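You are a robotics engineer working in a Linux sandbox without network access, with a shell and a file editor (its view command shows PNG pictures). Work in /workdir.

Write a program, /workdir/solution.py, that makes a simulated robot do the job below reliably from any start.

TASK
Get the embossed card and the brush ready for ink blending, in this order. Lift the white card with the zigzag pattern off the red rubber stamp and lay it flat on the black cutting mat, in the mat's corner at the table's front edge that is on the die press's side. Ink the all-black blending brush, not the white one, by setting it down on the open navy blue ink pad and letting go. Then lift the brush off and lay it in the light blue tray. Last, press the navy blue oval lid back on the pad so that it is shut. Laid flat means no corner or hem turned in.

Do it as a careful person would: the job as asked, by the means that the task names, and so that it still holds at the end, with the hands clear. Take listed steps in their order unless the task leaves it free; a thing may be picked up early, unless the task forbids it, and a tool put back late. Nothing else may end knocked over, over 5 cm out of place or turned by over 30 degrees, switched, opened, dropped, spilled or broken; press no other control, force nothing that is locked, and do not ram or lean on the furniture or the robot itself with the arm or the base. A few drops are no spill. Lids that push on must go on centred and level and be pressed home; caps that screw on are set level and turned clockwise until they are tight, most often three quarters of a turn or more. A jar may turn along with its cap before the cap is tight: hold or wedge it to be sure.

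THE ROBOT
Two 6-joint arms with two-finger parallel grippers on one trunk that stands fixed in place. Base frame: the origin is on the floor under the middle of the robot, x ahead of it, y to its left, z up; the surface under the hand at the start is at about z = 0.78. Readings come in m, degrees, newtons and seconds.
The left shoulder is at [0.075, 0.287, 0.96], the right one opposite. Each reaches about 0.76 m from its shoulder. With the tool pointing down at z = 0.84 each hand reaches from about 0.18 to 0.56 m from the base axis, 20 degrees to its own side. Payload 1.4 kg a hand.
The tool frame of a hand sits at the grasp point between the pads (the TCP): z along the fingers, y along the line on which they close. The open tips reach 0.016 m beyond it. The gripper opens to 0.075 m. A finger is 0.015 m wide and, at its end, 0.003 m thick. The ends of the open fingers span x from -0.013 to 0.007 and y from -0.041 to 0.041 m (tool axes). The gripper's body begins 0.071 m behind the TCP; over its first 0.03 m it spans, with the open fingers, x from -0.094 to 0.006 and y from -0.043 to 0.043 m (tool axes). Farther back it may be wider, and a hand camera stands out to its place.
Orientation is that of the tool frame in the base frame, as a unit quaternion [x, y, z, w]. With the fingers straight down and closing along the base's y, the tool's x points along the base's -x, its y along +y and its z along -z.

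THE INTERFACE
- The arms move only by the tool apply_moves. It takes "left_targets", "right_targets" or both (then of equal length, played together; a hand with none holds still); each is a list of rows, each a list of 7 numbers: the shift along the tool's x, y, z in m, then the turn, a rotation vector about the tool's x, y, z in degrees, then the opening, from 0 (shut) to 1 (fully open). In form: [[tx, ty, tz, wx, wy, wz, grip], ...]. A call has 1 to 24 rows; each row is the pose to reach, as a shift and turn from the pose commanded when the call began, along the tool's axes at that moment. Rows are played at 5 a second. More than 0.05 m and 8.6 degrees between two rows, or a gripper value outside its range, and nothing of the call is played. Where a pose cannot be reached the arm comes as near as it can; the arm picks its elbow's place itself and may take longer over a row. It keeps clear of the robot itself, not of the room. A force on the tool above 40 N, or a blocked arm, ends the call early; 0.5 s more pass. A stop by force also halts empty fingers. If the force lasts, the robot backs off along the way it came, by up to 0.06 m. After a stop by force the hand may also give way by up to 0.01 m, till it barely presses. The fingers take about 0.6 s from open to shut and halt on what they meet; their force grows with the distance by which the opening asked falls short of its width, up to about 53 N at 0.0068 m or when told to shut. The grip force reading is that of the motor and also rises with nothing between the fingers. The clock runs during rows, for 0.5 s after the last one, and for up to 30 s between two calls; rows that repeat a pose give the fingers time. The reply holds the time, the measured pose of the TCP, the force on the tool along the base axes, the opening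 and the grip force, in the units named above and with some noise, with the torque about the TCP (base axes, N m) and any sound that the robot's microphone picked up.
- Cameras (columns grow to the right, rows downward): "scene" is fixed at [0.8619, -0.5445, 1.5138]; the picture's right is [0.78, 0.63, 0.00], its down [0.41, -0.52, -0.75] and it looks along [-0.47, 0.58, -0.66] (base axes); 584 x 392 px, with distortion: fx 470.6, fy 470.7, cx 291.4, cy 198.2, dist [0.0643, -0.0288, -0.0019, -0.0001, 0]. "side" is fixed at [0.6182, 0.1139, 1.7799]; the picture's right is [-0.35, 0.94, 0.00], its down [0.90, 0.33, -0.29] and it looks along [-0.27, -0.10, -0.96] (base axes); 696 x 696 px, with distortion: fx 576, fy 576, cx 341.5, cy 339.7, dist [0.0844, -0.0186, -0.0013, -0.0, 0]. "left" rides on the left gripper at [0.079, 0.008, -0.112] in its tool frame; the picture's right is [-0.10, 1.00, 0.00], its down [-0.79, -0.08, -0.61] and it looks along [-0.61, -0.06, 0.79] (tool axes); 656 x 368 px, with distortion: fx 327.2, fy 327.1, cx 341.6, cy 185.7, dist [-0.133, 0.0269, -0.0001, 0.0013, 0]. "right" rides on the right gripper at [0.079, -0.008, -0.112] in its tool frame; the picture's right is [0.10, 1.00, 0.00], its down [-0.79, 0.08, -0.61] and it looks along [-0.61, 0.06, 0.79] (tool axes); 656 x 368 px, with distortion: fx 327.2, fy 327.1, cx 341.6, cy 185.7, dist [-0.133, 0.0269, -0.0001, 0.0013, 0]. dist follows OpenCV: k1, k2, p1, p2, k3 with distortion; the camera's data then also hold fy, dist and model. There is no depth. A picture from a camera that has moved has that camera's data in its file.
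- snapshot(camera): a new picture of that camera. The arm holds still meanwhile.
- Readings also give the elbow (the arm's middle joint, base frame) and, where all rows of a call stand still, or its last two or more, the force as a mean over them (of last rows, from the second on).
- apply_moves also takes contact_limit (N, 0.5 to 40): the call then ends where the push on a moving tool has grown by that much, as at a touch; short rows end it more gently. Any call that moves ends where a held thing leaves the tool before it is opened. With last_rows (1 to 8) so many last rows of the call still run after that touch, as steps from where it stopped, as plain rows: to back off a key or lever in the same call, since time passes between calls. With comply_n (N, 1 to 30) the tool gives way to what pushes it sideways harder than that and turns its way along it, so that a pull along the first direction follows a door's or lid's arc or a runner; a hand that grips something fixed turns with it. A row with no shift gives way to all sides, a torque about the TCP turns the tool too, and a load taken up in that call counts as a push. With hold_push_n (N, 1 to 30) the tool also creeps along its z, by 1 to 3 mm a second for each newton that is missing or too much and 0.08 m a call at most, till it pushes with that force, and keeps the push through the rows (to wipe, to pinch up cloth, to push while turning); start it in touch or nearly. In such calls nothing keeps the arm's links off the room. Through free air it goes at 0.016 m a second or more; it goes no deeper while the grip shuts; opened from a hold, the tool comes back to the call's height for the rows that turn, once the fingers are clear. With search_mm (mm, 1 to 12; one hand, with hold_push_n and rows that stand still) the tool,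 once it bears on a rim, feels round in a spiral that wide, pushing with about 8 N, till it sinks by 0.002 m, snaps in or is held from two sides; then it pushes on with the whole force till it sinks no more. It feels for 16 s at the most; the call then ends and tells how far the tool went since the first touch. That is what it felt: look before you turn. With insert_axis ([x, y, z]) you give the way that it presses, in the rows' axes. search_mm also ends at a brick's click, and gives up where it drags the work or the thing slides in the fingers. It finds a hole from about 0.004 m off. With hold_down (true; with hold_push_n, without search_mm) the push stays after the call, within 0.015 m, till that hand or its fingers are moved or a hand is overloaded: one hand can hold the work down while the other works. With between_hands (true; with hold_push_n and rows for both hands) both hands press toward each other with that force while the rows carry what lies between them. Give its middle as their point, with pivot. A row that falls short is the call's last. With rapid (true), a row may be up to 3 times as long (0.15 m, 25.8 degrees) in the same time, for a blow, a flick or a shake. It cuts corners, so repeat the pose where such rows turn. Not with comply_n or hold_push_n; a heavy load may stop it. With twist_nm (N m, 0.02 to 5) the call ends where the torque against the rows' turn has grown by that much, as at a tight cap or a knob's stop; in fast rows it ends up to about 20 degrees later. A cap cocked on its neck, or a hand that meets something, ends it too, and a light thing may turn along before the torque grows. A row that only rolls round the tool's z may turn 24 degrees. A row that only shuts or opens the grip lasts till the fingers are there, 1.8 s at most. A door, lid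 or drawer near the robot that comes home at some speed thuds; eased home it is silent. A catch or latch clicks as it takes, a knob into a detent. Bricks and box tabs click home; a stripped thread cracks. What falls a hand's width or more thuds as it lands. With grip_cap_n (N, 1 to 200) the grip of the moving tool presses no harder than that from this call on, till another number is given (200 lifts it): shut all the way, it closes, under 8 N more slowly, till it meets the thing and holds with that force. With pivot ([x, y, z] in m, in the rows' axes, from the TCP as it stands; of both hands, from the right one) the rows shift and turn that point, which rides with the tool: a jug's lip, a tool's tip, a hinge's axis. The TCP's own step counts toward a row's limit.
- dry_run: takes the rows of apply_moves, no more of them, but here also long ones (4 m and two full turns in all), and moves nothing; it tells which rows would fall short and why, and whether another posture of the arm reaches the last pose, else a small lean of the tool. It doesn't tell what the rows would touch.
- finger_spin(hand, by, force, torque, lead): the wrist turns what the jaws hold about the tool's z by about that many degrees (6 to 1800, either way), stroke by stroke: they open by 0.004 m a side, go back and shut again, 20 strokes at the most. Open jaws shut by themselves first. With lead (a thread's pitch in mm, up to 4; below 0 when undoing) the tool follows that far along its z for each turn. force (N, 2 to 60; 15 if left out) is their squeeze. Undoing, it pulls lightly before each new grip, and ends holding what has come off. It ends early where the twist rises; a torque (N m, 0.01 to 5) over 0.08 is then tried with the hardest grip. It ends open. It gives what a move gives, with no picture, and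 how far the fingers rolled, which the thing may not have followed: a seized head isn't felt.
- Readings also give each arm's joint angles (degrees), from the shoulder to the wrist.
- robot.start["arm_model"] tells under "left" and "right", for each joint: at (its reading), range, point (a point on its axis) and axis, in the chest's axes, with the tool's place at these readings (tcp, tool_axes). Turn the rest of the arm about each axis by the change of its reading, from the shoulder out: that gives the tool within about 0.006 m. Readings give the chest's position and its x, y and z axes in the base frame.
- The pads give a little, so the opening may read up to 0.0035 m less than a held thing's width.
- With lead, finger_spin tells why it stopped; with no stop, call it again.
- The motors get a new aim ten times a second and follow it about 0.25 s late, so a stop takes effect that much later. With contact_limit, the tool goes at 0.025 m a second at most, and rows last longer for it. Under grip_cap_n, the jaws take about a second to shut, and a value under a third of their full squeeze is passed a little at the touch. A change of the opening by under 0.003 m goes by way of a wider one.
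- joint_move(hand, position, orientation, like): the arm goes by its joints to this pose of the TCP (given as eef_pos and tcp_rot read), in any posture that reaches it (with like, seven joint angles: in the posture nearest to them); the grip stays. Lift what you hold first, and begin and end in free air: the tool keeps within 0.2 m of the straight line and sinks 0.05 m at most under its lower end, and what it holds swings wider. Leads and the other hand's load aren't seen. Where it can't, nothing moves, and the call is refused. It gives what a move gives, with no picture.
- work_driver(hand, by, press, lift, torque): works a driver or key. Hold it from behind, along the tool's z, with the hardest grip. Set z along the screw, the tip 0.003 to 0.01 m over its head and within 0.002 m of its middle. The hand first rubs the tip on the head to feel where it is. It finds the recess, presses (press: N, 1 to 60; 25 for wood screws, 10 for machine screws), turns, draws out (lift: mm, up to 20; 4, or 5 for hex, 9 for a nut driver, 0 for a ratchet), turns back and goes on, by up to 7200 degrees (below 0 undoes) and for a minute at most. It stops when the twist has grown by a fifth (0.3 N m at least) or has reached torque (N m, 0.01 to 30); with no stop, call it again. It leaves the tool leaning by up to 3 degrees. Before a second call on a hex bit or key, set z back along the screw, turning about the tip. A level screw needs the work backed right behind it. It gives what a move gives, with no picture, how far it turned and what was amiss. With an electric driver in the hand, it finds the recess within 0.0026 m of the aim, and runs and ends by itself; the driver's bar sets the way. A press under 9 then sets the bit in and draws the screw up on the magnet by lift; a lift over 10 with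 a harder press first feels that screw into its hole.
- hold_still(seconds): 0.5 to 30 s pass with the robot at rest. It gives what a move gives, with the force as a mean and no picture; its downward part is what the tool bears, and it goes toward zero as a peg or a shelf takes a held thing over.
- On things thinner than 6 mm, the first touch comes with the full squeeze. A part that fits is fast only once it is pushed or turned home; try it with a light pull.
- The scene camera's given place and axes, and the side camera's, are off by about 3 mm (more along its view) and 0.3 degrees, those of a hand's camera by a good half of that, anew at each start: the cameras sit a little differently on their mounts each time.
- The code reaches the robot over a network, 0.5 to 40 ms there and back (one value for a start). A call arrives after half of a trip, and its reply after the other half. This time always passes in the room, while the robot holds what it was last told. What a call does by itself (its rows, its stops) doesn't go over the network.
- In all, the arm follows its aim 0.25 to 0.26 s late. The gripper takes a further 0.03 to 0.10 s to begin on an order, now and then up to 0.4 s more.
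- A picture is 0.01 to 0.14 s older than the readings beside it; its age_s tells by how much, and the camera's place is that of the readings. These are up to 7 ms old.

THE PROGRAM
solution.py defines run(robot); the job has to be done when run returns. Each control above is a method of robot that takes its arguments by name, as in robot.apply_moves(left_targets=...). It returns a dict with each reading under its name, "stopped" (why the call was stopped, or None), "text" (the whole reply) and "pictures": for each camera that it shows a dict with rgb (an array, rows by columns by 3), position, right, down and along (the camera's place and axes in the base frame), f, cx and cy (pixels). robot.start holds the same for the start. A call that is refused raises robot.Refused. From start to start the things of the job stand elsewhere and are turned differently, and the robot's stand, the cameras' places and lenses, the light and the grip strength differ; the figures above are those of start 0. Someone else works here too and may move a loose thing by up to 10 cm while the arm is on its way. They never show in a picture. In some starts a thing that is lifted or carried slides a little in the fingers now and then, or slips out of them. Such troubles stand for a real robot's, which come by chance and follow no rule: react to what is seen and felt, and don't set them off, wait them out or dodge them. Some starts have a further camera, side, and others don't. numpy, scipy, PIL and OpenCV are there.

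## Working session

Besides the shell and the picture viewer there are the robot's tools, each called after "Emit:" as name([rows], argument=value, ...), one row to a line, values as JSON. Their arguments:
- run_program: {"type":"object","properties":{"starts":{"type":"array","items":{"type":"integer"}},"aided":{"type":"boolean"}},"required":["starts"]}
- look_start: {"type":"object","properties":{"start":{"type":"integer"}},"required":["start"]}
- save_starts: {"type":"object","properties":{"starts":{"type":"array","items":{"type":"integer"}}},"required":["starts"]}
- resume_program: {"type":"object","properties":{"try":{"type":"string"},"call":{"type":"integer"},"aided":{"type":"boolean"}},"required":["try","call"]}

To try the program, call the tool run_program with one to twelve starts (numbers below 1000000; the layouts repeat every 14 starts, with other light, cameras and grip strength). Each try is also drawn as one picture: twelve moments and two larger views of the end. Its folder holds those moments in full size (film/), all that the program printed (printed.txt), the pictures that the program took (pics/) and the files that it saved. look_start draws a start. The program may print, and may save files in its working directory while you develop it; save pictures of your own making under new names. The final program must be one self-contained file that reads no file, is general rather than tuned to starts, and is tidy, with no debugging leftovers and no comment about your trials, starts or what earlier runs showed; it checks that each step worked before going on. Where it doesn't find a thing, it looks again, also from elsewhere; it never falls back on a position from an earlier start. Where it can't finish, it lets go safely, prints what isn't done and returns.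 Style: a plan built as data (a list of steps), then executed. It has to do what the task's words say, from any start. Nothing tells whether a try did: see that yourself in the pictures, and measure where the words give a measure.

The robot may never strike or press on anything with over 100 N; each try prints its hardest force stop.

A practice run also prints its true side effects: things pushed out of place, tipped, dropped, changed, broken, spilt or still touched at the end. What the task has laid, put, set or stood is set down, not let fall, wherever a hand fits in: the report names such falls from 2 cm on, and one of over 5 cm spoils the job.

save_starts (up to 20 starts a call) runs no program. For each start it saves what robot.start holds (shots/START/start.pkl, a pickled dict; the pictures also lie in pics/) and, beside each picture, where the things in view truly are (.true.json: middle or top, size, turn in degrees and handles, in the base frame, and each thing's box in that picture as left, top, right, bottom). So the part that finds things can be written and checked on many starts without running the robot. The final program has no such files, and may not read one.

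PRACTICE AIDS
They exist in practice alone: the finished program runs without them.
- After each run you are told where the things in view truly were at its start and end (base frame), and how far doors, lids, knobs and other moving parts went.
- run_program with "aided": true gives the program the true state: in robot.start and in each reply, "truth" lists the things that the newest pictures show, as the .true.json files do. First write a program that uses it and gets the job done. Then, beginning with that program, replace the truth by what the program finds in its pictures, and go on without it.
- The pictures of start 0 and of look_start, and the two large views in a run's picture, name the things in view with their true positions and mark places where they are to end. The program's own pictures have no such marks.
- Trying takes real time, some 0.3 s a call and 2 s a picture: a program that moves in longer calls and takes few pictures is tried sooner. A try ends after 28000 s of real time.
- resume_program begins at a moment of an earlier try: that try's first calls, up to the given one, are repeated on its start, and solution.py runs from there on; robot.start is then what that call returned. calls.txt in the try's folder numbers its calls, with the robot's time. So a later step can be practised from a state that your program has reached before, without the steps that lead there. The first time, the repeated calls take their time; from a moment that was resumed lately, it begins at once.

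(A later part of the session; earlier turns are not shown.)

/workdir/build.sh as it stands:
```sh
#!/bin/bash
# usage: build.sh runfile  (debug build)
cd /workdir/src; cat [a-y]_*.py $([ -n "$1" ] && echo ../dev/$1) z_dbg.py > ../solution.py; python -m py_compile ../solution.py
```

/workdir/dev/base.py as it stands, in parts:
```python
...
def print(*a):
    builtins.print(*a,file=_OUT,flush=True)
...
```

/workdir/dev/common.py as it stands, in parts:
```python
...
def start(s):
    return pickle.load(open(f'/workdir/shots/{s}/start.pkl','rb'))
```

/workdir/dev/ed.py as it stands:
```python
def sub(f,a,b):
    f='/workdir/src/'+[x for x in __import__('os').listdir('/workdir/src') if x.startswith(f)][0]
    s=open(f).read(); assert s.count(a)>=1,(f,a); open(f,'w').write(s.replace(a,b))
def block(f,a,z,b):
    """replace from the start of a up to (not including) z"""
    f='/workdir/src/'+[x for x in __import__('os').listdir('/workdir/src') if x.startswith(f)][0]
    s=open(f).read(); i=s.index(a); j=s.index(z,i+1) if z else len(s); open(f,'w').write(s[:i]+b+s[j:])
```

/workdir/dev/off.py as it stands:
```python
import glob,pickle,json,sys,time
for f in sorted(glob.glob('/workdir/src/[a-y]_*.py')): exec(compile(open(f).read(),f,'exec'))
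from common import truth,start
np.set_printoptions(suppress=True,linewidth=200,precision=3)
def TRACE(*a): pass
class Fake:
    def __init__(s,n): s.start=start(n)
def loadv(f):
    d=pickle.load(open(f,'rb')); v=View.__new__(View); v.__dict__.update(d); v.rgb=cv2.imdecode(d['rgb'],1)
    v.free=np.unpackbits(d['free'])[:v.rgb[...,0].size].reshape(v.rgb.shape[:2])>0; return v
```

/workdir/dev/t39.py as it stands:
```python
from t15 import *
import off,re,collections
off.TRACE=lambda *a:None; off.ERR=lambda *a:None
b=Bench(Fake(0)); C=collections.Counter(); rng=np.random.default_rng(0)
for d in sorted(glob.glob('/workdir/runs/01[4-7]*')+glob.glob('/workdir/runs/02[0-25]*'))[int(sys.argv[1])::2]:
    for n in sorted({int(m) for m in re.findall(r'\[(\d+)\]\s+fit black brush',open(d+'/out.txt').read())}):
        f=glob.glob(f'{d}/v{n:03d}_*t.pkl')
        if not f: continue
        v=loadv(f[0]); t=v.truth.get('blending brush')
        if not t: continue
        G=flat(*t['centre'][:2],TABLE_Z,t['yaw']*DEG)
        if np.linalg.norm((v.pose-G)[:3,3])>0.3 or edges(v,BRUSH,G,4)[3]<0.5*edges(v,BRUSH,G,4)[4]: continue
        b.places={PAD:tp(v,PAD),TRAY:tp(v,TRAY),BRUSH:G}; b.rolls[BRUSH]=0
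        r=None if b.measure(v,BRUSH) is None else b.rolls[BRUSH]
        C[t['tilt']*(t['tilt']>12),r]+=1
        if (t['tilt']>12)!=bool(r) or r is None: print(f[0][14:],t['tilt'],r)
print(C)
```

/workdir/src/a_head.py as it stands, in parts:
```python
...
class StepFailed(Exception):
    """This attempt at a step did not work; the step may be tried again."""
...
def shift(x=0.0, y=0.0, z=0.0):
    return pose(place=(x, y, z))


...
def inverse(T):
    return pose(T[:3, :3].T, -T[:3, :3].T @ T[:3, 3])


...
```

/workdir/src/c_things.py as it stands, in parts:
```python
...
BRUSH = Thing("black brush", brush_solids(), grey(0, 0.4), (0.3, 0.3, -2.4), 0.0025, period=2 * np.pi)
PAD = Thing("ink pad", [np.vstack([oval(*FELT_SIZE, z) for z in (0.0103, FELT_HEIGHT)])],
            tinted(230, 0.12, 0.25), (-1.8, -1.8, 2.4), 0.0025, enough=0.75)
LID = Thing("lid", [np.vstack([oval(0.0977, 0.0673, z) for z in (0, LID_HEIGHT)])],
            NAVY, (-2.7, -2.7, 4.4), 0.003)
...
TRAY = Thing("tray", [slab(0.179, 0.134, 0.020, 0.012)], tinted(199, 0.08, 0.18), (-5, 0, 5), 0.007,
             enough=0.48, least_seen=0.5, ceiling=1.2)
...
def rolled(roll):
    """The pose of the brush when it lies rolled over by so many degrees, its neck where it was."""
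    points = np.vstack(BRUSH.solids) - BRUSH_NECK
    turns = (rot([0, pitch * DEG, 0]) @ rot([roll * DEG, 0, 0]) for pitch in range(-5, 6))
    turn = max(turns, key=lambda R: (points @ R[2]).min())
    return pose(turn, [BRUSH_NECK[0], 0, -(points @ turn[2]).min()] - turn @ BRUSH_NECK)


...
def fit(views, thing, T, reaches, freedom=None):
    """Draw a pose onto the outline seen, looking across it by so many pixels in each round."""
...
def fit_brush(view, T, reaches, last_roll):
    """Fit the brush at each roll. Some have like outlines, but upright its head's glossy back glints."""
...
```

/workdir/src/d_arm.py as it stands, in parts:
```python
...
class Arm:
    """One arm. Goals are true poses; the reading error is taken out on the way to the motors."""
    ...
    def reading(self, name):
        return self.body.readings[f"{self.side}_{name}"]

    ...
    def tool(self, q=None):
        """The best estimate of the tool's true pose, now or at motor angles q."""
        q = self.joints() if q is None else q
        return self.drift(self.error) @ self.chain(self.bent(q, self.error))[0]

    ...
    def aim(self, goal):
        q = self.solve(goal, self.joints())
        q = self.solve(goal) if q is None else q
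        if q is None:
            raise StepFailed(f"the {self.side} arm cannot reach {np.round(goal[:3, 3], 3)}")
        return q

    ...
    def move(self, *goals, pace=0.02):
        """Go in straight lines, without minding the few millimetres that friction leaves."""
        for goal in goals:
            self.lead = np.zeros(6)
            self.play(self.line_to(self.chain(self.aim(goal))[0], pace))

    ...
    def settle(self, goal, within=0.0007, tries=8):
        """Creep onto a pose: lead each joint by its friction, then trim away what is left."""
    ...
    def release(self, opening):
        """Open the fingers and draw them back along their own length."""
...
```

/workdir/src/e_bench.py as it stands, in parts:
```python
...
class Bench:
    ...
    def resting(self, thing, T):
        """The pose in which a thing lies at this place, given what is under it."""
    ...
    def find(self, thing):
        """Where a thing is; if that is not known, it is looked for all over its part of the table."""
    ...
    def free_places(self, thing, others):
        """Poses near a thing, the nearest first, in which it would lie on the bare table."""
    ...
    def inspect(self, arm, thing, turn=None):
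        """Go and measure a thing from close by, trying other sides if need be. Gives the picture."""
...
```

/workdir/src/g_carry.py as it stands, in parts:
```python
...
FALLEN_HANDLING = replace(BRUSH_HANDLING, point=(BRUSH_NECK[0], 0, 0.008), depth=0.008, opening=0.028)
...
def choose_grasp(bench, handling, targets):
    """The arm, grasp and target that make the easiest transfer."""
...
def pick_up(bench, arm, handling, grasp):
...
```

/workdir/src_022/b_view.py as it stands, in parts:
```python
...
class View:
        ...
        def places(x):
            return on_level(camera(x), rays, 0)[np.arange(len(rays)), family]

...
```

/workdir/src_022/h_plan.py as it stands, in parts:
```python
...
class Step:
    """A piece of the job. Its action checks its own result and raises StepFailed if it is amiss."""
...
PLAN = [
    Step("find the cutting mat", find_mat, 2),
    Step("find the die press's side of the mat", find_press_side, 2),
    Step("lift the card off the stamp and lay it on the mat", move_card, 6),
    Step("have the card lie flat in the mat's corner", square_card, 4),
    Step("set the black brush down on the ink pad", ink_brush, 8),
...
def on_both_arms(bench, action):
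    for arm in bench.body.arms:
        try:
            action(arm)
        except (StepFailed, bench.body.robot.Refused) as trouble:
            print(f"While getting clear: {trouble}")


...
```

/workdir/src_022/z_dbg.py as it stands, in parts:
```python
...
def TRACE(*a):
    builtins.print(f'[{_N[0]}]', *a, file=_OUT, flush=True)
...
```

View /workdir/dev/t.png

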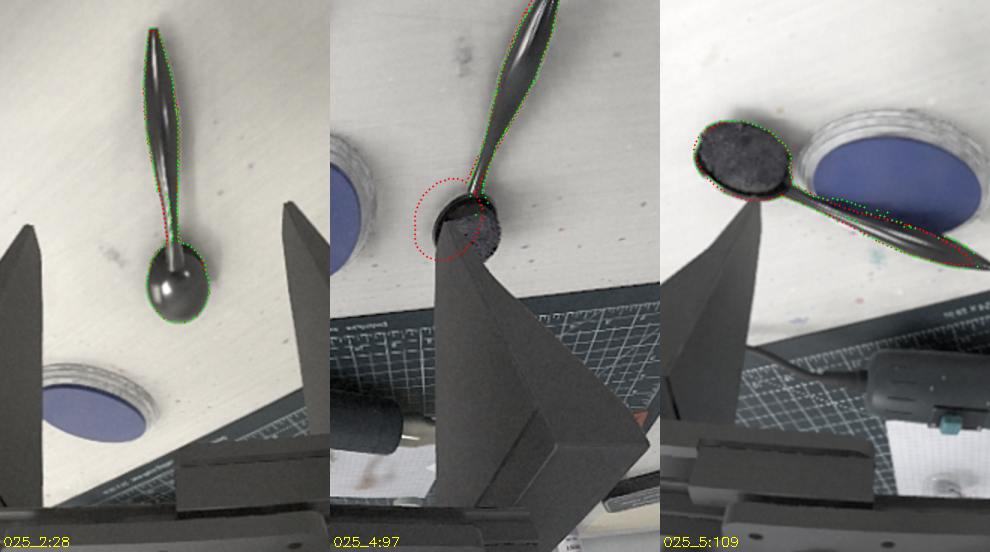

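```bash
cd /workdir/dev; python - <<'E'
from ed import *
block('e','        T, reaches = self.resting','        TRACE(\'   fit','''        reaches = first, first // 2 + 1, 4
        if thing is BRUSH:
            rough = fit_brush(view, self.resting(BRUSH, T), reaches, self.rolls[BRUSH])
            sighting = fit_brush(view, self.resting(BRUSH, rough.pose), reaches, self.rolls[BRUSH])
        else:
            sighting = fit([view], thing, self.resting(thing, T), reaches)
''')
E
python t39.py 0 > a.txt & python t39.py 1 > b.txt; wait; cat a.txt b.txt; cd ..; sed -n '/DROPPED/,$p' runs/025_start10/out.txt | grep -v -E "look |settle" | sed -E 's/ +/ /g' | cut -c1-140 | head -50
```

```text
025_start4/v097_right.pkl 179 0
Counter({(0, 0): 153, (179, 180): 14, (179, 0): 1})
025_start5/v109_right.pkl 118 0
Counter({(0, 0): 147, (137, -130): 13, (77, -80): 6, (118, -105): 5, (118, -130): 4, (77, -105): 1, (118, 0): 1, (118, -80): 1, (179, 180): 1})
[120] DROPPED [0.337 0.215 0.834]
[120] FAILED staged drop
[124] STEP press the lid on the ink pad 157.7
[124] grasp left 0.0 6.0 [ 0. 0. -1.] 1.0
[126] fit ink pad 0 0.95 1.0 at [0.384 0.255 0.779] 134 ERR [-3.2 -2.2 -0.8] 0.1 tilt 0/0
[128] fit lid 0 0.88 1.0 at [0.334 0.21 0.782] 136 ERR [-3.6 -2.4 -1.2] 1.1 tilt 0/5
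[134] fit lid 0 0.9 1.0 at [0.335 0.208 0.781] 139 ERR [-2.8 -3.6 -2.2] 3.7 tilt 0/5
[145] width 0.0673
[150] in hand 0.96 at [0.327 0.2 0.811] 133 ERR [-4. -2.1 0.1] 1.8 tilt 0/4 change [-0.2 -0.7 3.3 0.1 -0.5 2.4]
[150] fit ink pad 0 0.96 0.82 at [0.383 0.254 0.779] 134 ERR [-4.4 -2.8 -1.2] -0.2 tilt 0/0
[157] in hand 0.96 at [0.382 0.255 0.797] 134 ERR [-3.5 -1.4 -0.6] 1.7 tilt 1/4 change [ 0.1 0. -0.1 0. 0.1 0. ]
[157] fit ink pad 0 0.0 0.0 at [0.383 0.254 0.78 ] 134 ERR [-4.4 -2.8 0. ] -0.2 tilt 0/0
[161] set at [0.383 0.254 0.787] 134 ERR [-1.4 -2.8 -3.2] 1.8 tilt 0/4 at [0.383 0.254 0.779] 134 ERR [-4.4 -2.8 -1.2] -0.2 tilt 0/0
[162] press 0.008 [-0.9, 0.1, 7.1] [0.3821 0.2552 0.8091]
[163] press 0.013 [0.1, -0.8, 10.7] [0.3821 0.2552 0.8088]
[164] press 0.018 [-0.6, -1.0, 13.1] [0.3821 0.2552 0.8087]
[165] press 0.023 [0.0, -0.6, 15.4] [0.3823 0.2551 0.8076]
[166] press 0.028 [-1.3, 0.5, 18.3] [0.3822 0.2555 0.8069]
[167] press 0.033 [1.9, -1.4, 20.0] [0.3825 0.2558 0.8062]
[174] fit lid 0 0.72 1.0 at [0.382 0.255 0.789] 134 ERR [-1.9 -3.5 0.3] 2.4 tilt 0/2
[179] press 0.008 [0.8, 0.5, 3.4] [0.381 0.2548 0.8166]
[180] press 0.013 [0.3, -0.8, 6.0] [0.3811 0.2548 0.8163]
[181] press 0.018 [0.1, -1.1, 7.8] [0.3811 0.2548 0.8162]
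[182] press 0.023 [0.4, -1.0, 12.0] [0.3812 0.2547 0.816 ]
[183] press 0.028 [-0.6, -0.7, 14.2] [0.3812 0.2547 0.8157]
[184] press 0.033 [-1.1, 0.1, 15.6] [0.3812 0.2547 0.8152]
[185] press 0.038 [-0.7, -0.8, 19.0] [0.3813 0.2548 0.8149]
[186] press 0.043 [-2.7, 0.0, 21.8] [0.3813 0.2548 0.8147]
[187] press 0.048 [-2.4, 0.3, 24.2] [0.3814 0.2548 0.8144]
[190] pressed at [0.382 0.255 0.789] 134 ERR [-1.9 -3.5 0.3] 2.4 tilt 0/2 at [0.383 0.254 0.779] 134 ERR [-4.4 -2.8 -1.2] -0.2 tilt 0/0
[190] FAILED the lid did not snap home
[192] STEP press the lid on the ink pad 229.0
[192] grasp left 0.0 6.0 [ 0. 0. -1.] 1.0
[194] fit lid 0 0.68 1.0 at [0.381 0.256 0.789] 134 ERR [-2.6 -2.2 0.5] 1.9 tilt 0/2
[198] fit lid 0 0.84 1.0 at [0.382 0.255 0.788] 134 ERR [-2.1 -3. -1.1] 1.8 tilt 0/2
[202] width 0.0673
[207] in hand 0.94 at [0.325 0.2 0.815] 132 ERR [-2.9 -1.8 -0.7] 0.4 tilt 0/1 change [-0.7 -0.8 -1.4 0.1 -0.9 1.6]
[207] fit ink pad 0 0.95 0.82 at [0.377 0.255 0.779] 133 ERR [-4.2 -2.3 -1.3] -0.3 tilt 0/0
[211] in hand 0.94 at [0.375 0.255 0.797] 133 ERR [-2.5 -2.1 -0.5] -0.1 tilt 1/1 change [ 0.2 0. -0.3 0. 0.3 0. ]
[211] fit ink pad 0 0.0 0.0 at [0.377 0.255 0.78 ] 133 ERR [-4.2 -2.3 0. ] -0.3 tilt 0/0
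[222] set at [0.377 0.255 0.787] 133 ERR [-3.2 -2.3 -1.3] -0.3 tilt 0/1 at [0.377 0.255 0.779] 133 ERR [-3.2 -2.3 -1.3] -0.3 tilt 0/0
[223] press 0.008 [2.7, -0.2, 7.2] [0.3774 0.2559 0.8033]
[224] REPLY 260.7 ['heard: snap']
[224] press 0.013 [-2.0, -1.2, 11.1] [0.3775 0.2557 0.8027]
[225] press 0.018 [-1.1, 0.0, 13.4] [0.3776 0.2556 0.8017]
[226] press 0.023 [-1.6, -1.4, 16.0] [0.3776 0.2557 0.8015]
[227] press 0.028 [-1.6, -0.5, 19.7] [0.3776 0.2556 0.8012]
[234] fit lid 0 0.64 1.0 at [0.376 0.255 0.789] 136 ERR [-3.1 -1. 2.8] 2.5 tilt 0/0
[234] fit lid 0 0.63 1.0 at [0.376 0.255 0.789] 135 ERR [-3.2 -1. 2.7] 1.9 tilt 0/0
[235] pressed at [0.376 0.255 0.789] 136 ERR [-3.1 -1. 2.8] 2.5 tilt 0/0 at [0.377 0.255 0.779] 133 ERR [-2.2 -1.3 -1.3] -1.3 tilt 0/0
```

```bash
cd /workdir; cat > dev/x_drop.py <<'E'
# staged mishaps, for testing the recovery: the fingers are opened once in the middle of each carry
import random
_play = Arm.play
_S = {}
def _p(self, commands, **o):
    if _S.get('rows', -1) >= 0 and self.taken_at and self.opening == 0 and self.tool()[2, 3] > 0.815:
        _S['rows'] -= len(commands)
        if _S['rows'] < 0:
            k = len(commands) + _S['rows']
            if k > 0: _play(self, commands[:k])
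            self.opening = min(0.075, self.reading('width') + 0.02); _play(self, [self.command] * 3)
            self.opening = 0; _play(self, [self.command] * 2)
            TRACE('DROPPED', self.tool()[:3, 3].round(3))
            self.lead, self.stopped = np.zeros(6), True
            raise StepFailed('staged drop')
    _play(self, commands, **o)
Arm.play = _p
_co = carry_out
def carry_out(bench, step):
    r = _S['r']; _S['rows'] = -1
    if step.action is ink_brush and r.random() < 0.6:
        side = r.choice([1, -1]); bench.find(BRUSH)
        try:
            for _ in range(r.choice([1, 2, 3])):
                roll = bench.rolls[BRUSH]; turn = rolled(roll + 62 * side) @ inverse(rolled(roll)); h = FALLEN_HANDLING
                arm, grasp, target = choose_grasp(bench, h, [(c, T @ shift(z=0.006) @ turn) for c, T in bench.free_places(BRUSH, (PAD, LID, TRAY))])
                pick_up(bench, arm, h, grasp); arm.move(shift(z=0.02) @ target @ grasp, pace=0.015); arm.settle(target @ grasp, tries=2)
                bench.places[BRUSH] = target @ inverse(turn); arm.release(h.opening); bench.inspect(arm, BRUSH)
        except StepFailed as e: TRACE('STAGING', e); on_both_arms(bench, Arm.recover)
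        print('staged roll', bench.rolls[BRUSH]); TRACE('STAGED'); bench.rolls[BRUSH] = 0
    _S['rows'] = r.randint(0, 24)
    return _co(bench, step)
_run0 = run
def run(robot):
    _S['r'] = random.Random(str(robot.start['left_eef_pos']) + str(robot.start['left_contact_force']))
    PLAN[:] = [Step(s.aim[:14], s.action, s.attempts) for s in PLAN if s.action not in (move_card, square_card)]
    _run0(robot)


E
./build.sh x_drop.py
```

```text
(no output)
```

Emit:
run_program(starts=[4,5,7,8,9,11,12,13], aided=true)

```text
start 4: the program ran to its end; ended at 334 s after 251 calls; force stops 0; side effects: none; picture: runs/026_start4/film.png
truly, at the start (base frame, m): zigzag card middle [0.742, 0.069, 0.789], its own corners [[0.654, 0.069, 0.789], [0.72, -0.016, 0.788], [0.831, 0.07, 0.789], [0.764, 0.155, 0.789]], 100% lying open; near left corner of the cutting mat top [0.555, 0.105, 0.782], turned -90.0 degrees; blending brush middle [0.377, 0.118, 0.792], turned -15.0 degrees; ink pad middle [0.379, -0.069, 0.787], turned -16.0 degrees; powder tray top [0.302, -0.375, 0.783], turned 159.0 degrees; ink pad lid middle [0.26, -0.1, 0.786], turned -90.0 degrees; heat tool switch middle [0.517, -0.178, 0.838], slid to 0.0 (shut 0.0, open 0.01); powder tray middle [0.302, -0.375, 0.791], turned 159.0 degrees; heat tool middle [0.546, -0.122, 0.808], turned 62.0 degrees; heat tool stand middle [0.543, -0.129, 0.793], turned to -0.0 degrees (shut 0.0, open 80.0); clear press plate middle [0.485, 0.318, 0.781], turned -88.0 degrees; opal powder jar middle [0.675, -0.218, 0.799], turned -152.0 degrees; heatproof tile middle [0.508, -0.505, 0.783], turned -90.0 degrees
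truly, at the end (base frame, m): zigzag card middle [0.742, 0.069, 0.789], its own corners [[0.654, 0.069, 0.789], [0.72, -0.016, 0.788], [0.831, 0.07, 0.789], [0.764, 0.155, 0.789]], 100% lying open; near left corner of the cutting mat top [0.555, 0.105, 0.782], turned -90.0 degrees; blending brush middle [0.3, -0.374, 0.796], turned -177.0 degrees; ink pad middle [0.378, -0.07, 0.787], turned -16.0 degrees; powder tray top [0.302, -0.375, 0.783], turned 159.0 degrees; powder tray middle [0.302, -0.375, 0.791], turned 159.0 degrees; heatproof tile middle [0.508, -0.505, 0.783], turned -90.0 degrees; clear press plate middle [0.485, 0.318, 0.781], turned -88.0 degrees; card offcut middle [0.54, 0.448, 0.78], its own corners [[0.491, 0.448, 0.78], [0.497, 0.425, 0.78], [0.589, 0.448, 0.78], [0.583, 0.471, 0.78]], 100% lying open; heat tool cord middle [0.495, -0.691, 0.785]
truly, parts that move: heat tool switch slides from 0 (shut) to 10 (open) mm: 0 at the start, 0 to 0 on the way, 0 at the end; heat tool stand turns from 0 (shut) to 80 (open) degrees: -0 at the start, -0 to -0 on the way, -0 at the end; press bed slides from 0 (shut) to 270 (open) mm: 0 at the start, 0 to 0 on the way, 0 at the end; die press crank turns from 0 (shut) to 1432 (open) degrees: 0 at the start, 0 to 0 on the way, 0 at the end
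Trying to set the black : the black brush is not under the hand
Trying to set the black : staged drop
Trying to lay the brush : staged drop
Trying to press the lid : staged drop
All done.

start 5: the program ran to its end; ended at 285 s after 191 calls; force stops 0; side effects: none; picture: runs/026_start5/film.png
truly, at the start (base frame, m): zigzag card middle [0.742, 0.069, 0.789], its own corners [[0.654, 0.069, 0.789], [0.72, -0.016, 0.788], [0.831, 0.07, 0.789], [0.764, 0.155, 0.789]], 100% lying open; near left corner of the cutting mat top [0.555, 0.105, 0.782], turned -90.0 degrees; blending brush middle [0.317, 0.049, 0.792], turned -33.0 degrees; ink pad middle [0.384, -0.169, 0.787], turned -117.0 degrees; powder tray top [0.294, -0.399, 0.783], turned -52.0 degrees; ink pad lid middle [0.26, -0.1, 0.786], turned -90.0 degrees; heat tool switch middle [0.517, -0.178, 0.838], slid to 0.0 (shut 0.0, open 0.01); powder tray middle [0.294, -0.399, 0.791], turned -52.0 degrees; clear press plate middle [0.485, 0.318, 0.781], turned -88.0 degrees; heat tool middle [0.546, -0.122, 0.808], turned 62.0 degrees; heat tool stand middle [0.543, -0.129, 0.793], turned to -0.0 degrees (shut 0.0, open 80.0); card offcut middle [0.54, 0.448, 0.78], its own corners [[0.491, 0.448, 0.78], [0.497, 0.425, 0.78], [0.589, 0.448, 0.78], [0.583, 0.471, 0.78]], 100% lying open
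truly, at the end (base frame, m): zigzag card middle [0.742, 0.069, 0.789], its own corners [[0.654, 0.069, 0.789], [0.72, -0.016, 0.788], [0.831, 0.07, 0.789], [0.764, 0.155, 0.789]], 100% lying open; near left corner of the cutting mat top [0.555, 0.105, 0.782], turned -90.0 degrees; blending brush middle [0.41, -0.228, 0.792], turned 33.0 degrees; ink pad middle [0.384, -0.169, 0.787], turned -117.0 degrees; powder tray top [0.294, -0.399, 0.783], turned -52.0 degrees; powder tray middle [0.294, -0.399, 0.791], turned -52.0 degrees; heatproof tile middle [0.508, -0.505, 0.783], turned -90.0 degrees; clear press plate middle [0.485, 0.318, 0.781], turned -88.0 degrees; ink pad lid middle [0.255, -0.107, 0.786], turned -86.0 degrees; card offcut middle [0.54, 0.448, 0.78], its own corners [[0.491, 0.448, 0.78], [0.497, 0.425, 0.78], [0.589, 0.448, 0.78], [0.583, 0.471, 0.78]], 100% lying open; heat tool cord middle [0.495, -0.691, 0.785]
truly, parts that move: heat tool switch slides from 0 (shut) to 10 (open) mm: 0 at the start, 0 to 0 on the way, 0 at the end; heat tool stand turns from 0 (shut) to 80 (open) degrees: -0 at the start, -0 to -0 on the way, -0 at the end; press bed slides from 0 (shut) to 270 (open) mm: 0 at the start, 0 to 0 on the way, 0 at the end; die press crank turns from 0 (shut) to 1432 (open) degrees: 0 at the start, 0 to 0 on the way, 0 at the end
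staged roll 0
Trying to set the black : staged drop
Trying to lay the brush : staged drop
Trying to lay the brush : the black brush needs another grasp than was planned
Trying to lay the brush : the black brush needs another grasp than was planned
Trying to lay the brush : the black brush needs another grasp than was planned
Trying to lay the brush : the black brush needs another grasp than was planned
Trying to lay the brush : the black brush needs another grasp than was planned
Trying to lay the brush : the black brush needs another grasp than was planned
Trying to lay the brush : the black brush needs another grasp than was planned
Not done: lay the brush ; press the lid

start 7: the program ran to its end; ended at 228 s after 150 calls; force stops 1, the hardest at 40 N; side effects: brush black was dropped, not set down; blending brush was let fall 8 cm into its place; picture: runs/026_start7/film.png
truly, at the start (base frame, m): zigzag card middle [0.742, 0.069, 0.789], its own corners [[0.654, 0.069, 0.789], [0.72, -0.016, 0.788], [0.831, 0.07, 0.789], [0.764, 0.155, 0.789]], 100% lying open; near left corner of the cutting mat top [0.555, 0.105, 0.782], turned -90.0 degrees; blending brush middle [0.337, 0.12, 0.792], turned 169.0 degrees; ink pad middle [0.381, -0.006, 0.787], turned -3.0 degrees; powder tray top [0.301, -0.413, 0.783], turned -23.0 degrees; ink pad lid middle [0.26, -0.1, 0.786], turned -90.0 degrees; heat tool switch middle [0.517, -0.178, 0.838], slid to 0.0 (shut 0.0, open 0.01); heat tool middle [0.546, -0.122, 0.808], turned 62.0 degrees; heat tool stand middle [0.543, -0.129, 0.793], turned to -0.0 degrees (shut 0.0, open 80.0); powder tray middle [0.301, -0.413, 0.791], turned -23.0 degrees; clear press plate middle [0.485,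 0.318, 0.781], turned -88.0 degrees; opal powder jar middle [0.675, -0.218, 0.799], turned -152.0 degrees; graph paper middle [0.702, -0.128, 0.783], its own corners [[0.63, 0.024, 0.783], [0.574, -0.237, 0.783], [0.774, -0.28, 0.783], [0.83, -0.019, 0.783]], 100% lying open; cutting mat middle [0.706, -0.102, 0.781], turned -90.0 degrees
truly, at the end (base frame, m): zigzag card middle [0.742, 0.069, 0.789], its own corners [[0.654, 0.069, 0.789], [0.72, -0.016, 0.788], [0.831, 0.07, 0.789], [0.764, 0.155, 0.789]], 100% lying open; near left corner of the cutting mat top [0.555, 0.105, 0.782], turned -90.0 degrees; blending brush middle [0.322, 0.081, 0.792], turned 162.0 degrees; ink pad middle [0.284, 0.001, 0.787], turned -1.0 degrees; powder tray top [0.301, -0.413, 0.783], turned -23.0 degrees; powder tray middle [0.301, -0.413, 0.791], turned -23.0 degrees; heatproof tile middle [0.508, -0.505, 0.783], turned -90.0 degrees; clear press plate middle [0.485, 0.318, 0.781], turned -88.0 degrees; card offcut middle [0.54, 0.448, 0.78], its own corners [[0.491, 0.448, 0.78], [0.497, 0.425, 0.78], [0.589, 0.448, 0.78], [0.583, 0.471, 0.78]], 100% lying open; ink pad lid middle [0.26, -0.1, 0.786], turned -90.0 degrees; heat tool cord middle [0.495, -0.691, 0.785]
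truly, parts that move: heat tool switch slides from 0 (shut) to 10 (open) mm: 0 at the start, 0 to 0 on the way, 0 at the end; heat tool stand turns from 0 (shut) to 80 (open) degrees: -0 at the start, -0 to -0 on the way, -0 at the end; press bed slides from 0 (shut) to 270 (open) mm: 0 at the start, 0 to 0 on the way, 0 at the end; die press crank turns from 0 (shut) to 1432 (open) degrees: 0 at the start, 0 to 0 on the way, 0 at the end
staged roll 80
Trying to set the black : the black brush needs another grasp than was planned
Trying to set the black : staged drop
Trying to set the black : the black brush needs another grasp than was planned
Trying to set the black : the left arm stopped: stopped in row 1 (left hand): the force on the tool passed its limit at 40 N (the readings are from after the stop); the commanded pose is now the measured one
Trying to set the black : the black brush is not under the hand
Trying to set the black : the black brush needs another grasp than was planned
Trying to set the black : the black brush needs another grasp than was planned
Trying to set the black : the black brush needs another grasp than was planned
Not done: set the black ; lay the brush ; press the lid

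start 8: the program ran to its end; ended at 442 s after 353 calls; force stops 0; side effects: none; picture: runs/026_start8/film.png
truly, at the start (base frame, m): zigzag card middle [0.792, 0.319, 0.789], its own corners [[0.704, 0.319, 0.789], [0.77, 0.234, 0.788], [0.881, 0.32, 0.789], [0.814, 0.405, 0.789]], 100% lying open; near left corner of the cutting mat top [0.605, 0.355, 0.782], turned -90.0 degrees; blending brush middle [0.421, 0.429, 0.792], turned -178.0 degrees; ink pad middle [0.457, 0.223, 0.787], turned -87.0 degrees; powder tray top [0.348, -0.106, 0.783], turned 60.0 degrees; heatproof tile middle [0.558, -0.255, 0.783], turned -90.0 degrees; powder tray middle [0.348, -0.106, 0.791], turned 60.0 degrees; heat tool cord middle [0.546, -0.441, 0.785]; blending brush middle [0.679, -0.298, 0.792], turned -94.0 degrees; ink pad lid middle [0.31, 0.15, 0.786], turned -90.0 degrees; card offcut middle [0.725, -0.45, 0.78], its own corners [[0.686, -0.42, 0.78], [0.677, -0.442, 0.78], [0.764, -0.48, 0.78], [0.773, -0.458, 0.78]], 100% lying open; clear press plate middle [0.535, 0.568, 0.781], turned -88.0 degrees; heat tool switch middle [0.567, 0.072, 0.838], slid to 0.0 (shut 0.0, open 0.01); heat tool middle [0.596, 0.128, 0.808], turned 62.0 degrees; heat tool stand middle [0.593, 0.121, 0.793], turned to -0.0 degrees (shut 0.0, open 80.0)
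truly, at the end (base frame, m): zigzag card middle [0.792, 0.319, 0.789], its own corners [[0.704, 0.319, 0.789], [0.77, 0.234, 0.788], [0.881, 0.32, 0.789], [0.814, 0.405, 0.789]], 100% lying open; near left corner of the cutting mat top [0.605, 0.355, 0.782], turned -90.0 degrees; blending brush middle [0.348, -0.105, 0.796], turned 33.0 degrees; ink pad middle [0.433, 0.221, 0.787], turned -77.0 degrees; powder tray top [0.348, -0.106, 0.783], turned 60.0 degrees; ink pad lid middle [0.433, 0.221, 0.792], turned -76.0 degrees; clear press plate middle [0.535, 0.568, 0.781], turned -88.0 degrees; heat tool cord middle [0.546, -0.441, 0.785]; powder tray middle [0.348, -0.106, 0.791], turned 60.0 degrees
truly, parts that move: heat tool switch slides from 0 (shut) to 10 (open) mm: 0 at the start, 0 to 0 on the way, 0 at the end; heat tool stand turns from 0 (shut) to 80 (open) degrees: -0 at the start, -0 to -0 on the way, -0 at the end
Trying to set the black : the black brush is not under the hand
Trying to set the black : staged drop
Trying to lay the brush : staged drop
Trying to lay the brush : the black brush needs another grasp than was planned
Trying to lay the brush : the fingers missed the black brush
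Trying to press the lid : staged drop
Trying to press the lid : the lid did not snap home
All done.

start 9: the program ran to its end; ended at 286 s after 212 calls; force stops 0; side effects: none; picture: runs/026_start9/film.png
truly, at the start (base frame, m): zigzag card middle [0.742, 0.069, 0.789], its own corners [[0.654, 0.069, 0.789], [0.72, -0.016, 0.788], [0.831, 0.07, 0.789], [0.764, 0.155, 0.789]], 100% lying open; near left corner of the cutting mat top [0.555, 0.105, 0.782], turned -90.0 degrees; blending brush middle [0.388, 0.194, 0.792], turned -177.0 degrees; ink pad middle [0.368, -0.088, 0.787], turned -162.0 degrees; powder tray top [0.314, -0.334, 0.783], turned 59.0 degrees; ink pad lid middle [0.26, -0.1, 0.786], turned -90.0 degrees; heat tool switch middle [0.517, -0.178, 0.838], slid to 0.0 (shut 0.0, open 0.01); powder tray middle [0.314, -0.334, 0.791], turned 59.0 degrees; heat tool middle [0.546, -0.122, 0.808], turned 62.0 degrees; heat tool stand middle [0.543, -0.129, 0.793], turned to -0.0 degrees (shut 0.0, open 80.0); clear press plate middle [0.485, 0.318, 0.781], turned -88.0 degrees; opal powder jar middle [0.675, -0.218, 0.799], turned -152.0 degrees; card offcut middle [0.54, 0.448, 0.78], its own corners [[0.491, 0.448, 0.78], [0.497, 0.425, 0.78], [0.589, 0.448, 0.78], [0.583, 0.471, 0.78]], 100% lying open
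truly, at the end (base frame, m): zigzag card middle [0.742, 0.069, 0.789], its own corners [[0.654, 0.069, 0.789], [0.72, -0.016, 0.788], [0.831, 0.07, 0.789], [0.764, 0.155, 0.789]], 100% lying open; near left corner of the cutting mat top [0.555, 0.105, 0.782], turned -90.0 degrees; blending brush middle [0.307, -0.334, 0.796], turned 86.0 degrees; ink pad middle [0.369, -0.089, 0.787], turned -161.0 degrees; powder tray top [0.314, -0.334, 0.783], turned 59.0 degrees; powder tray middle [0.314, -0.334, 0.791], turned 59.0 degrees; heatproof tile middle [0.508, -0.505, 0.783], turned -90.0 degrees; clear press plate middle [0.485, 0.318, 0.781], turned -88.0 degrees; card offcut middle [0.54, 0.448, 0.78], its own corners [[0.491, 0.448, 0.78], [0.497, 0.425, 0.78], [0.589, 0.448, 0.78], [0.583, 0.471, 0.78]], 100% lying open; heat tool cord middle [0.495, -0.691, 0.785]
truly, parts that move: heat tool switch slides from 0 (shut) to 10 (open) mm: 0 at the start, 0 to 0 on the way, 0 at the end; heat tool stand turns from 0 (shut) to 80 (open) degrees: -0 at the start, -0 to -0 on the way, -0 at the end; press bed slides from 0 (shut) to 270 (open) mm: 0 at the start, 0 to 0 on the way, 0 at the end; die press crank turns from 0 (shut) to 1432 (open) degrees: 0 at the start, 0 to 0 on the way, 0 at the end
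Trying to set the black : staged drop
Trying to lay the brush : staged drop
Trying to press the lid : staged drop
All done.

start 11: the program ran to its end; ended at 343 s after 225 calls; force stops 1, the hardest at 40 N; side effects: brush black is still touched; brush black doesn't lie flat; picture: runs/026_start11/film.png
truly, at the start (base frame, m): zigzag card middle [0.742, 0.069, 0.789], its own corners [[0.654, 0.069, 0.789], [0.72, -0.016, 0.788], [0.831, 0.07, 0.789], [0.764, 0.155, 0.789]], 100% lying open; near left corner of the cutting mat top [0.555, 0.105, 0.782], turned -90.0 degrees; blending brush middle [0.343, 0.177, 0.792], turned -162.0 degrees; ink pad middle [0.377, -0.055, 0.787], turned 120.0 degrees; powder tray top [0.346, -0.294, 0.783], turned -175.0 degrees; ink pad lid middle [0.26, -0.1, 0.786], turned -90.0 degrees; heat tool switch middle [0.517, -0.178, 0.838], slid to 0.0 (shut 0.0, open 0.01); powder tray middle [0.346, -0.294, 0.791], turned -175.0 degrees; heat tool middle [0.546, -0.122, 0.808], turned 62.0 degrees; clear press plate middle [0.485, 0.318, 0.781], turned -88.0 degrees; heat tool stand middle [0.543, -0.129, 0.793], turned to -0.0 degrees (shut 0.0, open 80.0); card offcut middle [0.54, 0.448, 0.78], its own corners [[0.491, 0.448, 0.78], [0.497, 0.425, 0.78], [0.589, 0.448, 0.78], [0.583, 0.471, 0.78]], 100% lying open; opal powder jar middle [0.675, -0.218, 0.799], turned -152.0 degrees
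truly, at the end (base frame, m): zigzag card middle [0.742, 0.069, 0.789], its own corners [[0.654, 0.069, 0.789], [0.72, -0.016, 0.788], [0.831, 0.07, 0.789], [0.764, 0.155, 0.789]], 100% lying open; near left corner of the cutting mat top [0.555, 0.105, 0.782], turned -90.0 degrees; blending brush middle [0.181, 0.457, 0.954], turned -126.0 degrees; ink pad middle [0.377, -0.055, 0.787], turned 120.0 degrees; powder tray top [0.346, -0.294, 0.783], turned -175.0 degrees; powder tray middle [0.346, -0.294, 0.791], turned -175.0 degrees; heatproof tile middle [0.508, -0.505, 0.783], turned -90.0 degrees; clear press plate middle [0.485, 0.318, 0.781], turned -88.0 degrees; card offcut middle [0.54, 0.448, 0.78], its own corners [[0.491, 0.448, 0.78], [0.497, 0.425, 0.78], [0.589, 0.448, 0.78], [0.583, 0.471, 0.78]], 100% lying open; ink pad lid middle [0.26, -0.1, 0.786], turned -90.0 degrees; heat tool cord middle [0.496, -0.691, 0.785]
truly, parts that move: heat tool switch slides from 0 (shut) to 10 (open) mm: 0 at the start, 0 to 0 on the way, 0 at the end; heat tool stand turns from 0 (shut) to 80 (open) degrees: -0 at the start, -0 to -0 on the way, -0 at the end; press bed slides from 0 (shut) to 270 (open) mm: 0 at the start, 0 to 0 on the way, 0 at the end; die press crank turns from 0 (shut) to 1432 (open) degrees: 0 at the start, 0 to 0 on the way, 0 at the end
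staged roll 0
Trying to set the black : staged drop
Trying to set the black : the black brush needs another grasp than was planned
Trying to set the black : the black brush needs another grasp than was planned
Trying to set the black : the black brush is not under the hand
Trying to set the black : the black brush needs another grasp than was planned
Trying to set the black : the black brush is not under the hand
Trying to set the black : the black brush needs another grasp than was planned
Trying to set the black : the left arm stopped: stopped in row 1 (left hand): the force on the tool passed its limit at 40 N (the readings are from after the stop); the commanded pose is now the measured one
Not done: set the black ; lay the brush ; press the lid

start 12: the program ran to its end; ended at 463 s after 327 calls; force stops 0; side effects: none; picture: runs/026_start12/film.png
truly, at the start (base frame, m): zigzag card middle [0.742, 0.119, 0.789], its own corners [[0.654, 0.119, 0.789], [0.72, 0.034, 0.788], [0.831, 0.12, 0.789], [0.764, 0.205, 0.789]], 100% lying open; near left corner of the cutting mat top [0.555, 0.155, 0.782], turned -90.0 degrees; blending brush middle [0.369, 0.222, 0.792], turned -17.0 degrees; ink pad middle [0.355, 0.01, 0.787], turned 79.0 degrees; powder tray top [0.27, -0.241, 0.783], turned -69.0 degrees; ink pad lid middle [0.26, -0.05, 0.786], turned -90.0 degrees; powder tray middle [0.27, -0.241, 0.791], turned -69.0 degrees; heat tool switch middle [0.517, -0.128, 0.838], slid to 0.0 (shut 0.0, open 0.01); heat tool middle [0.546, -0.072, 0.808], turned 62.0 degrees; clear press plate middle [0.485, 0.368, 0.781], turned -88.0 degrees; heat tool stand middle [0.543, -0.079, 0.793], turned to -0.0 degrees (shut 0.0, open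 80.0)
truly, at the end (base frame, m): zigzag card middle [0.742, 0.119, 0.789], its own corners [[0.654, 0.119, 0.789], [0.72, 0.034, 0.788], [0.831, 0.12, 0.789], [0.764, 0.205, 0.789]], 100% lying open; near left corner of the cutting mat top [0.555, 0.155, 0.782], turned -90.0 degrees; blending brush middle [0.263, -0.244, 0.797], turned 143.0 degrees; ink pad middle [0.336, 0.014, 0.787], turned 82.0 degrees; powder tray top [0.27, -0.241, 0.783], turned -69.0 degrees; powder tray middle [0.27, -0.241, 0.791], turned -69.0 degrees; clear press plate middle [0.485, 0.368, 0.781], turned -88.0 degrees; heatproof tile middle [0.508, -0.455, 0.783], turned -90.0 degrees; heat tool cord middle [0.495, -0.641, 0.785]; card offcut middle [0.54, 0.498, 0.78], its own corners [[0.491, 0.498, 0.78], [0.497, 0.475, 0.78], [0.589, 0.498, 0.78], [0.583, 0.521, 0.78]], 100% lying open
truly, parts that move: heat tool switch slides from 0 (shut) to 10 (open) mm: 0 at the start, 0 to 0 on the way, 0 at the end; heat tool stand turns from 0 (shut) to 80 (open) degrees: -0 at the start, -0 to -0 on the way, -0 at the end; die press crank turns from 0 (shut) to 1432 (open) degrees: 0 at the start, 0 to 0 on the way, 0 at the end; press bed slides from 0 (shut) to 270 (open) mm: 0 at the start, 0 to 0 on the way, 0 at the end
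staged roll 0
Trying to set the black : staged drop
Trying to lay the brush : the black brush is not under the hand
Trying to lay the brush : the black brush needs another grasp than was planned
Trying to lay the brush : staged drop
Trying to lay the brush : the black brush needs another grasp than was planned
Trying to press the lid : staged drop
Trying to press the lid : the fingers missed the lid
All done.

start 13: the program ran to its end; ended at 704 s after 494 calls; force stops 0; side effects: powder tray was pushed out of place; picture: runs/026_start13/film.png
truly, at the start (base frame, m): zigzag card middle [0.742, 0.069, 0.789], its own corners [[0.654, 0.069, 0.789], [0.72, -0.016, 0.788], [0.831, 0.07, 0.789], [0.764, 0.155, 0.789]], 100% lying open; near left corner of the cutting mat top [0.555, 0.105, 0.782], turned -90.0 degrees; blending brush middle [0.332, 0.039, 0.792], turned 176.0 degrees; ink pad middle [0.39, -0.067, 0.787], turned 116.0 degrees; powder tray top [0.289, -0.332, 0.783], turned -130.0 degrees; ink pad lid middle [0.26, -0.1, 0.786], turned -90.0 degrees; heat tool switch middle [0.517, -0.178, 0.838], slid to 0.0 (shut 0.0, open 0.01); powder tray middle [0.289, -0.332, 0.791], turned -130.0 degrees; heat tool middle [0.546, -0.122, 0.808], turned 62.0 degrees; heat tool stand middle [0.543, -0.129, 0.793], turned to -0.0 degrees (shut 0.0, open 80.0); clear press plate middle [0.485, 0.318, 0.781], turned -88.0 degrees; opal powder jar middle [0.675, -0.218, 0.799], turned -152.0 degrees; graph paper middle [0.702, -0.128, 0.783], its own corners [[0.63, 0.024, 0.783], [0.574, -0.237, 0.783], [0.774, -0.28, 0.783], [0.83, -0.019, 0.783]], 100% lying open; cutting mat middle [0.706, -0.102, 0.781], turned -90.0 degrees
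truly, at the end (base frame, m): zigzag card middle [0.742, 0.069, 0.789], its own corners [[0.654, 0.069, 0.789], [0.72, -0.016, 0.788], [0.831, 0.07, 0.789], [0.764, 0.155, 0.789]], 100% lying open; near left corner of the cutting mat top [0.555, 0.105, 0.782], turned -90.0 degrees; blending brush middle [0.369, -0.291, 0.796], turned 88.0 degrees; ink pad middle [0.405, -0.071, 0.787], turned 116.0 degrees; powder tray top [0.369, -0.291, 0.783], turned -118.0 degrees; powder tray middle [0.369, -0.291, 0.791], turned -118.0 degrees; heatproof tile middle [0.508, -0.505, 0.783], turned -90.0 degrees; clear press plate middle [0.485, 0.318, 0.781], turned -88.0 degrees; card offcut middle [0.54, 0.448, 0.78], its own corners [[0.491, 0.448, 0.78], [0.497, 0.425, 0.78], [0.589, 0.448, 0.78], [0.583, 0.471, 0.78]], 100% lying open; heat tool cord middle [0.496, -0.691, 0.785]
truly, parts that move: heat tool switch slides from 0 (shut) to 10 (open) mm: 0 at the start, 0 to 0 on the way, 0 at the end; heat tool stand turns from 0 (shut) to 80 (open) degrees: -0 at the start, -0 to -0 on the way, -0 at the end; press bed slides from 0 (shut) to 270 (open) mm: 0 at the start, 0 to 0 on the way, 0 at the end; die press crank turns from 0 (shut) to 1432 (open) degrees: 0 at the start, 0 to 0 on the way, 0 at the end
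Trying to set the black : staged drop
Trying to set the black : the black brush needs another grasp than was planned
Trying to set the black : the black brush is not where it was seen before
Trying to set the black : the black brush needs another grasp than was planned
Trying to set the black : the fingers missed the black brush
Trying to set the black : the brush does not come to stand on its bristles
Trying to lay the brush : staged drop
Trying to press the lid : staged drop
All done.
```

```bash
cd /workdir; ls; ls src dev; wc -l src/*; cat build.sh; cat dev/x_drop.py
```

```text
__pycache__
build.sh
dev
pics
runs
shots
solution.py
src
src_022
start0
dev:
a.txt
b.txt
base.py
brush_items.pkl
common.py
data.py
e1.py
e2.py
e3.py
e4.py
e5.py
e6.py
ed.py
flut.py
fp.pkl
grid.py
hd.png
kin.py
moves.py
off.py
reg.py
rep.sh
sc0.png
sc1.png
sd.png
sheet.py
t.png
t1.py
t10.py
t11.py
t12.py
t13.py
t14.py
t15.py
t16.py
t17.py
t18.py
t18b.py
t19.py
t2.py
t20.py
t21.py
t22.py
t3.py
t30.py
t31.py
t32.py
t33.py
t34.py
t35.py
t36.py
t37.py
t38.py
t39.py
t4.py
t5.py
t6.py
t7.py
t8.py
t9.py
vis.py
vs.py
x_drop.py
x_fall.py
x_lid.py
x_play.py
x_probe.py

src:
a_head.py
b_view.py
c_things.py
d_arm.py
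e_bench.py
f_card.py
g_carry.py
h_plan.py
z_dbg.py
  110 src/a_head.py
  154 src/b_view.py
  247 src/c_things.py
  390 src/d_arm.py
  200 src/e_bench.py
  202 src/f_card.py
  303 src/g_carry.py
   50 src/h_plan.py
   62 src/z_dbg.py
 1718 total
#!/bin/bash
# usage: build.sh runfile  (debug build)
cd /workdir/src; cat [a-y]_*.py $([ -n "$1" ] && echo ../dev/$1) z_dbg.py > ../solution.py; python -m py_compile ../solution.py
# staged mishaps, for testing the recovery: the fingers are opened once in the middle of each carry
import random
_play = Arm.play
_S = {}
def _p(self, commands, **o):
    if _S.get('rows', -1) >= 0 and self.taken_at and self.opening == 0 and self.tool()[2, 3] > 0.815:
        _S['rows'] -= len(commands)
        if _S['rows'] < 0:
            k = len(commands) + _S['rows']
            if k > 0: _play(self, commands[:k])
            self.opening = min(0.075, self.reading('width') + 0.02); _play(self, [self.command] * 3)
            self.opening = 0; _play(self, [self.command] * 2)
            TRACE('DROPPED', self.tool()[:3, 3].round(3))
            self.lead, self.stopped = np.zeros(6), True
            raise StepFailed('staged drop')
    _play(self, commands, **o)
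Arm.play = _p
_co = carry_out
def carry_out(bench, step):
    r = _S['r']; _S['rows'] = -1
    if step.action is ink_brush and r.random() < 0.6:
        side = r.choice([1, -1]); bench.find(BRUSH)
        try:
            for _ in range(r.choice([1, 2, 3])):
                roll = bench.rolls[BRUSH]; turn = rolled(roll + 62 * side) @ inverse(rolled(roll)); h = FALLEN_HANDLING
                arm, grasp, target = choose_grasp(bench, h, [(c, T @ shift(z=0.006) @ turn) for c, T in bench.free_places(BRUSH, (PAD, LID, TRAY))])
                pick_up(bench, arm, h, grasp); arm.move(shift(z=0.02) @ target @ grasp, pace=0.015); arm.settle(target @ grasp, tries=2)
                bench.places[BRUSH] = target @ inverse(turn); arm.release(h.opening); bench.inspect(arm, BRUSH)
        except StepFailed as e: TRACE('STAGING', e); on_both_arms(bench, Arm.recover)
        print('staged roll', bench.rolls[BRUSH]); TRACE('STAGED'); bench.rolls[BRUSH] = 0
    _S['rows'] = r.randint(0, 24)
    return _co(bench, step)
_run0 = run
def run(robot):
    _S['r'] = random.Random(str(robot.start['left_eef_pos']) + str(robot.start['left_contact_force']))
    PLAN[:] = [Step(s.aim[:14], s.action, s.attempts) for s in PLAN if s.action not in (move_card, square_card)]
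    _run0(robot)
```

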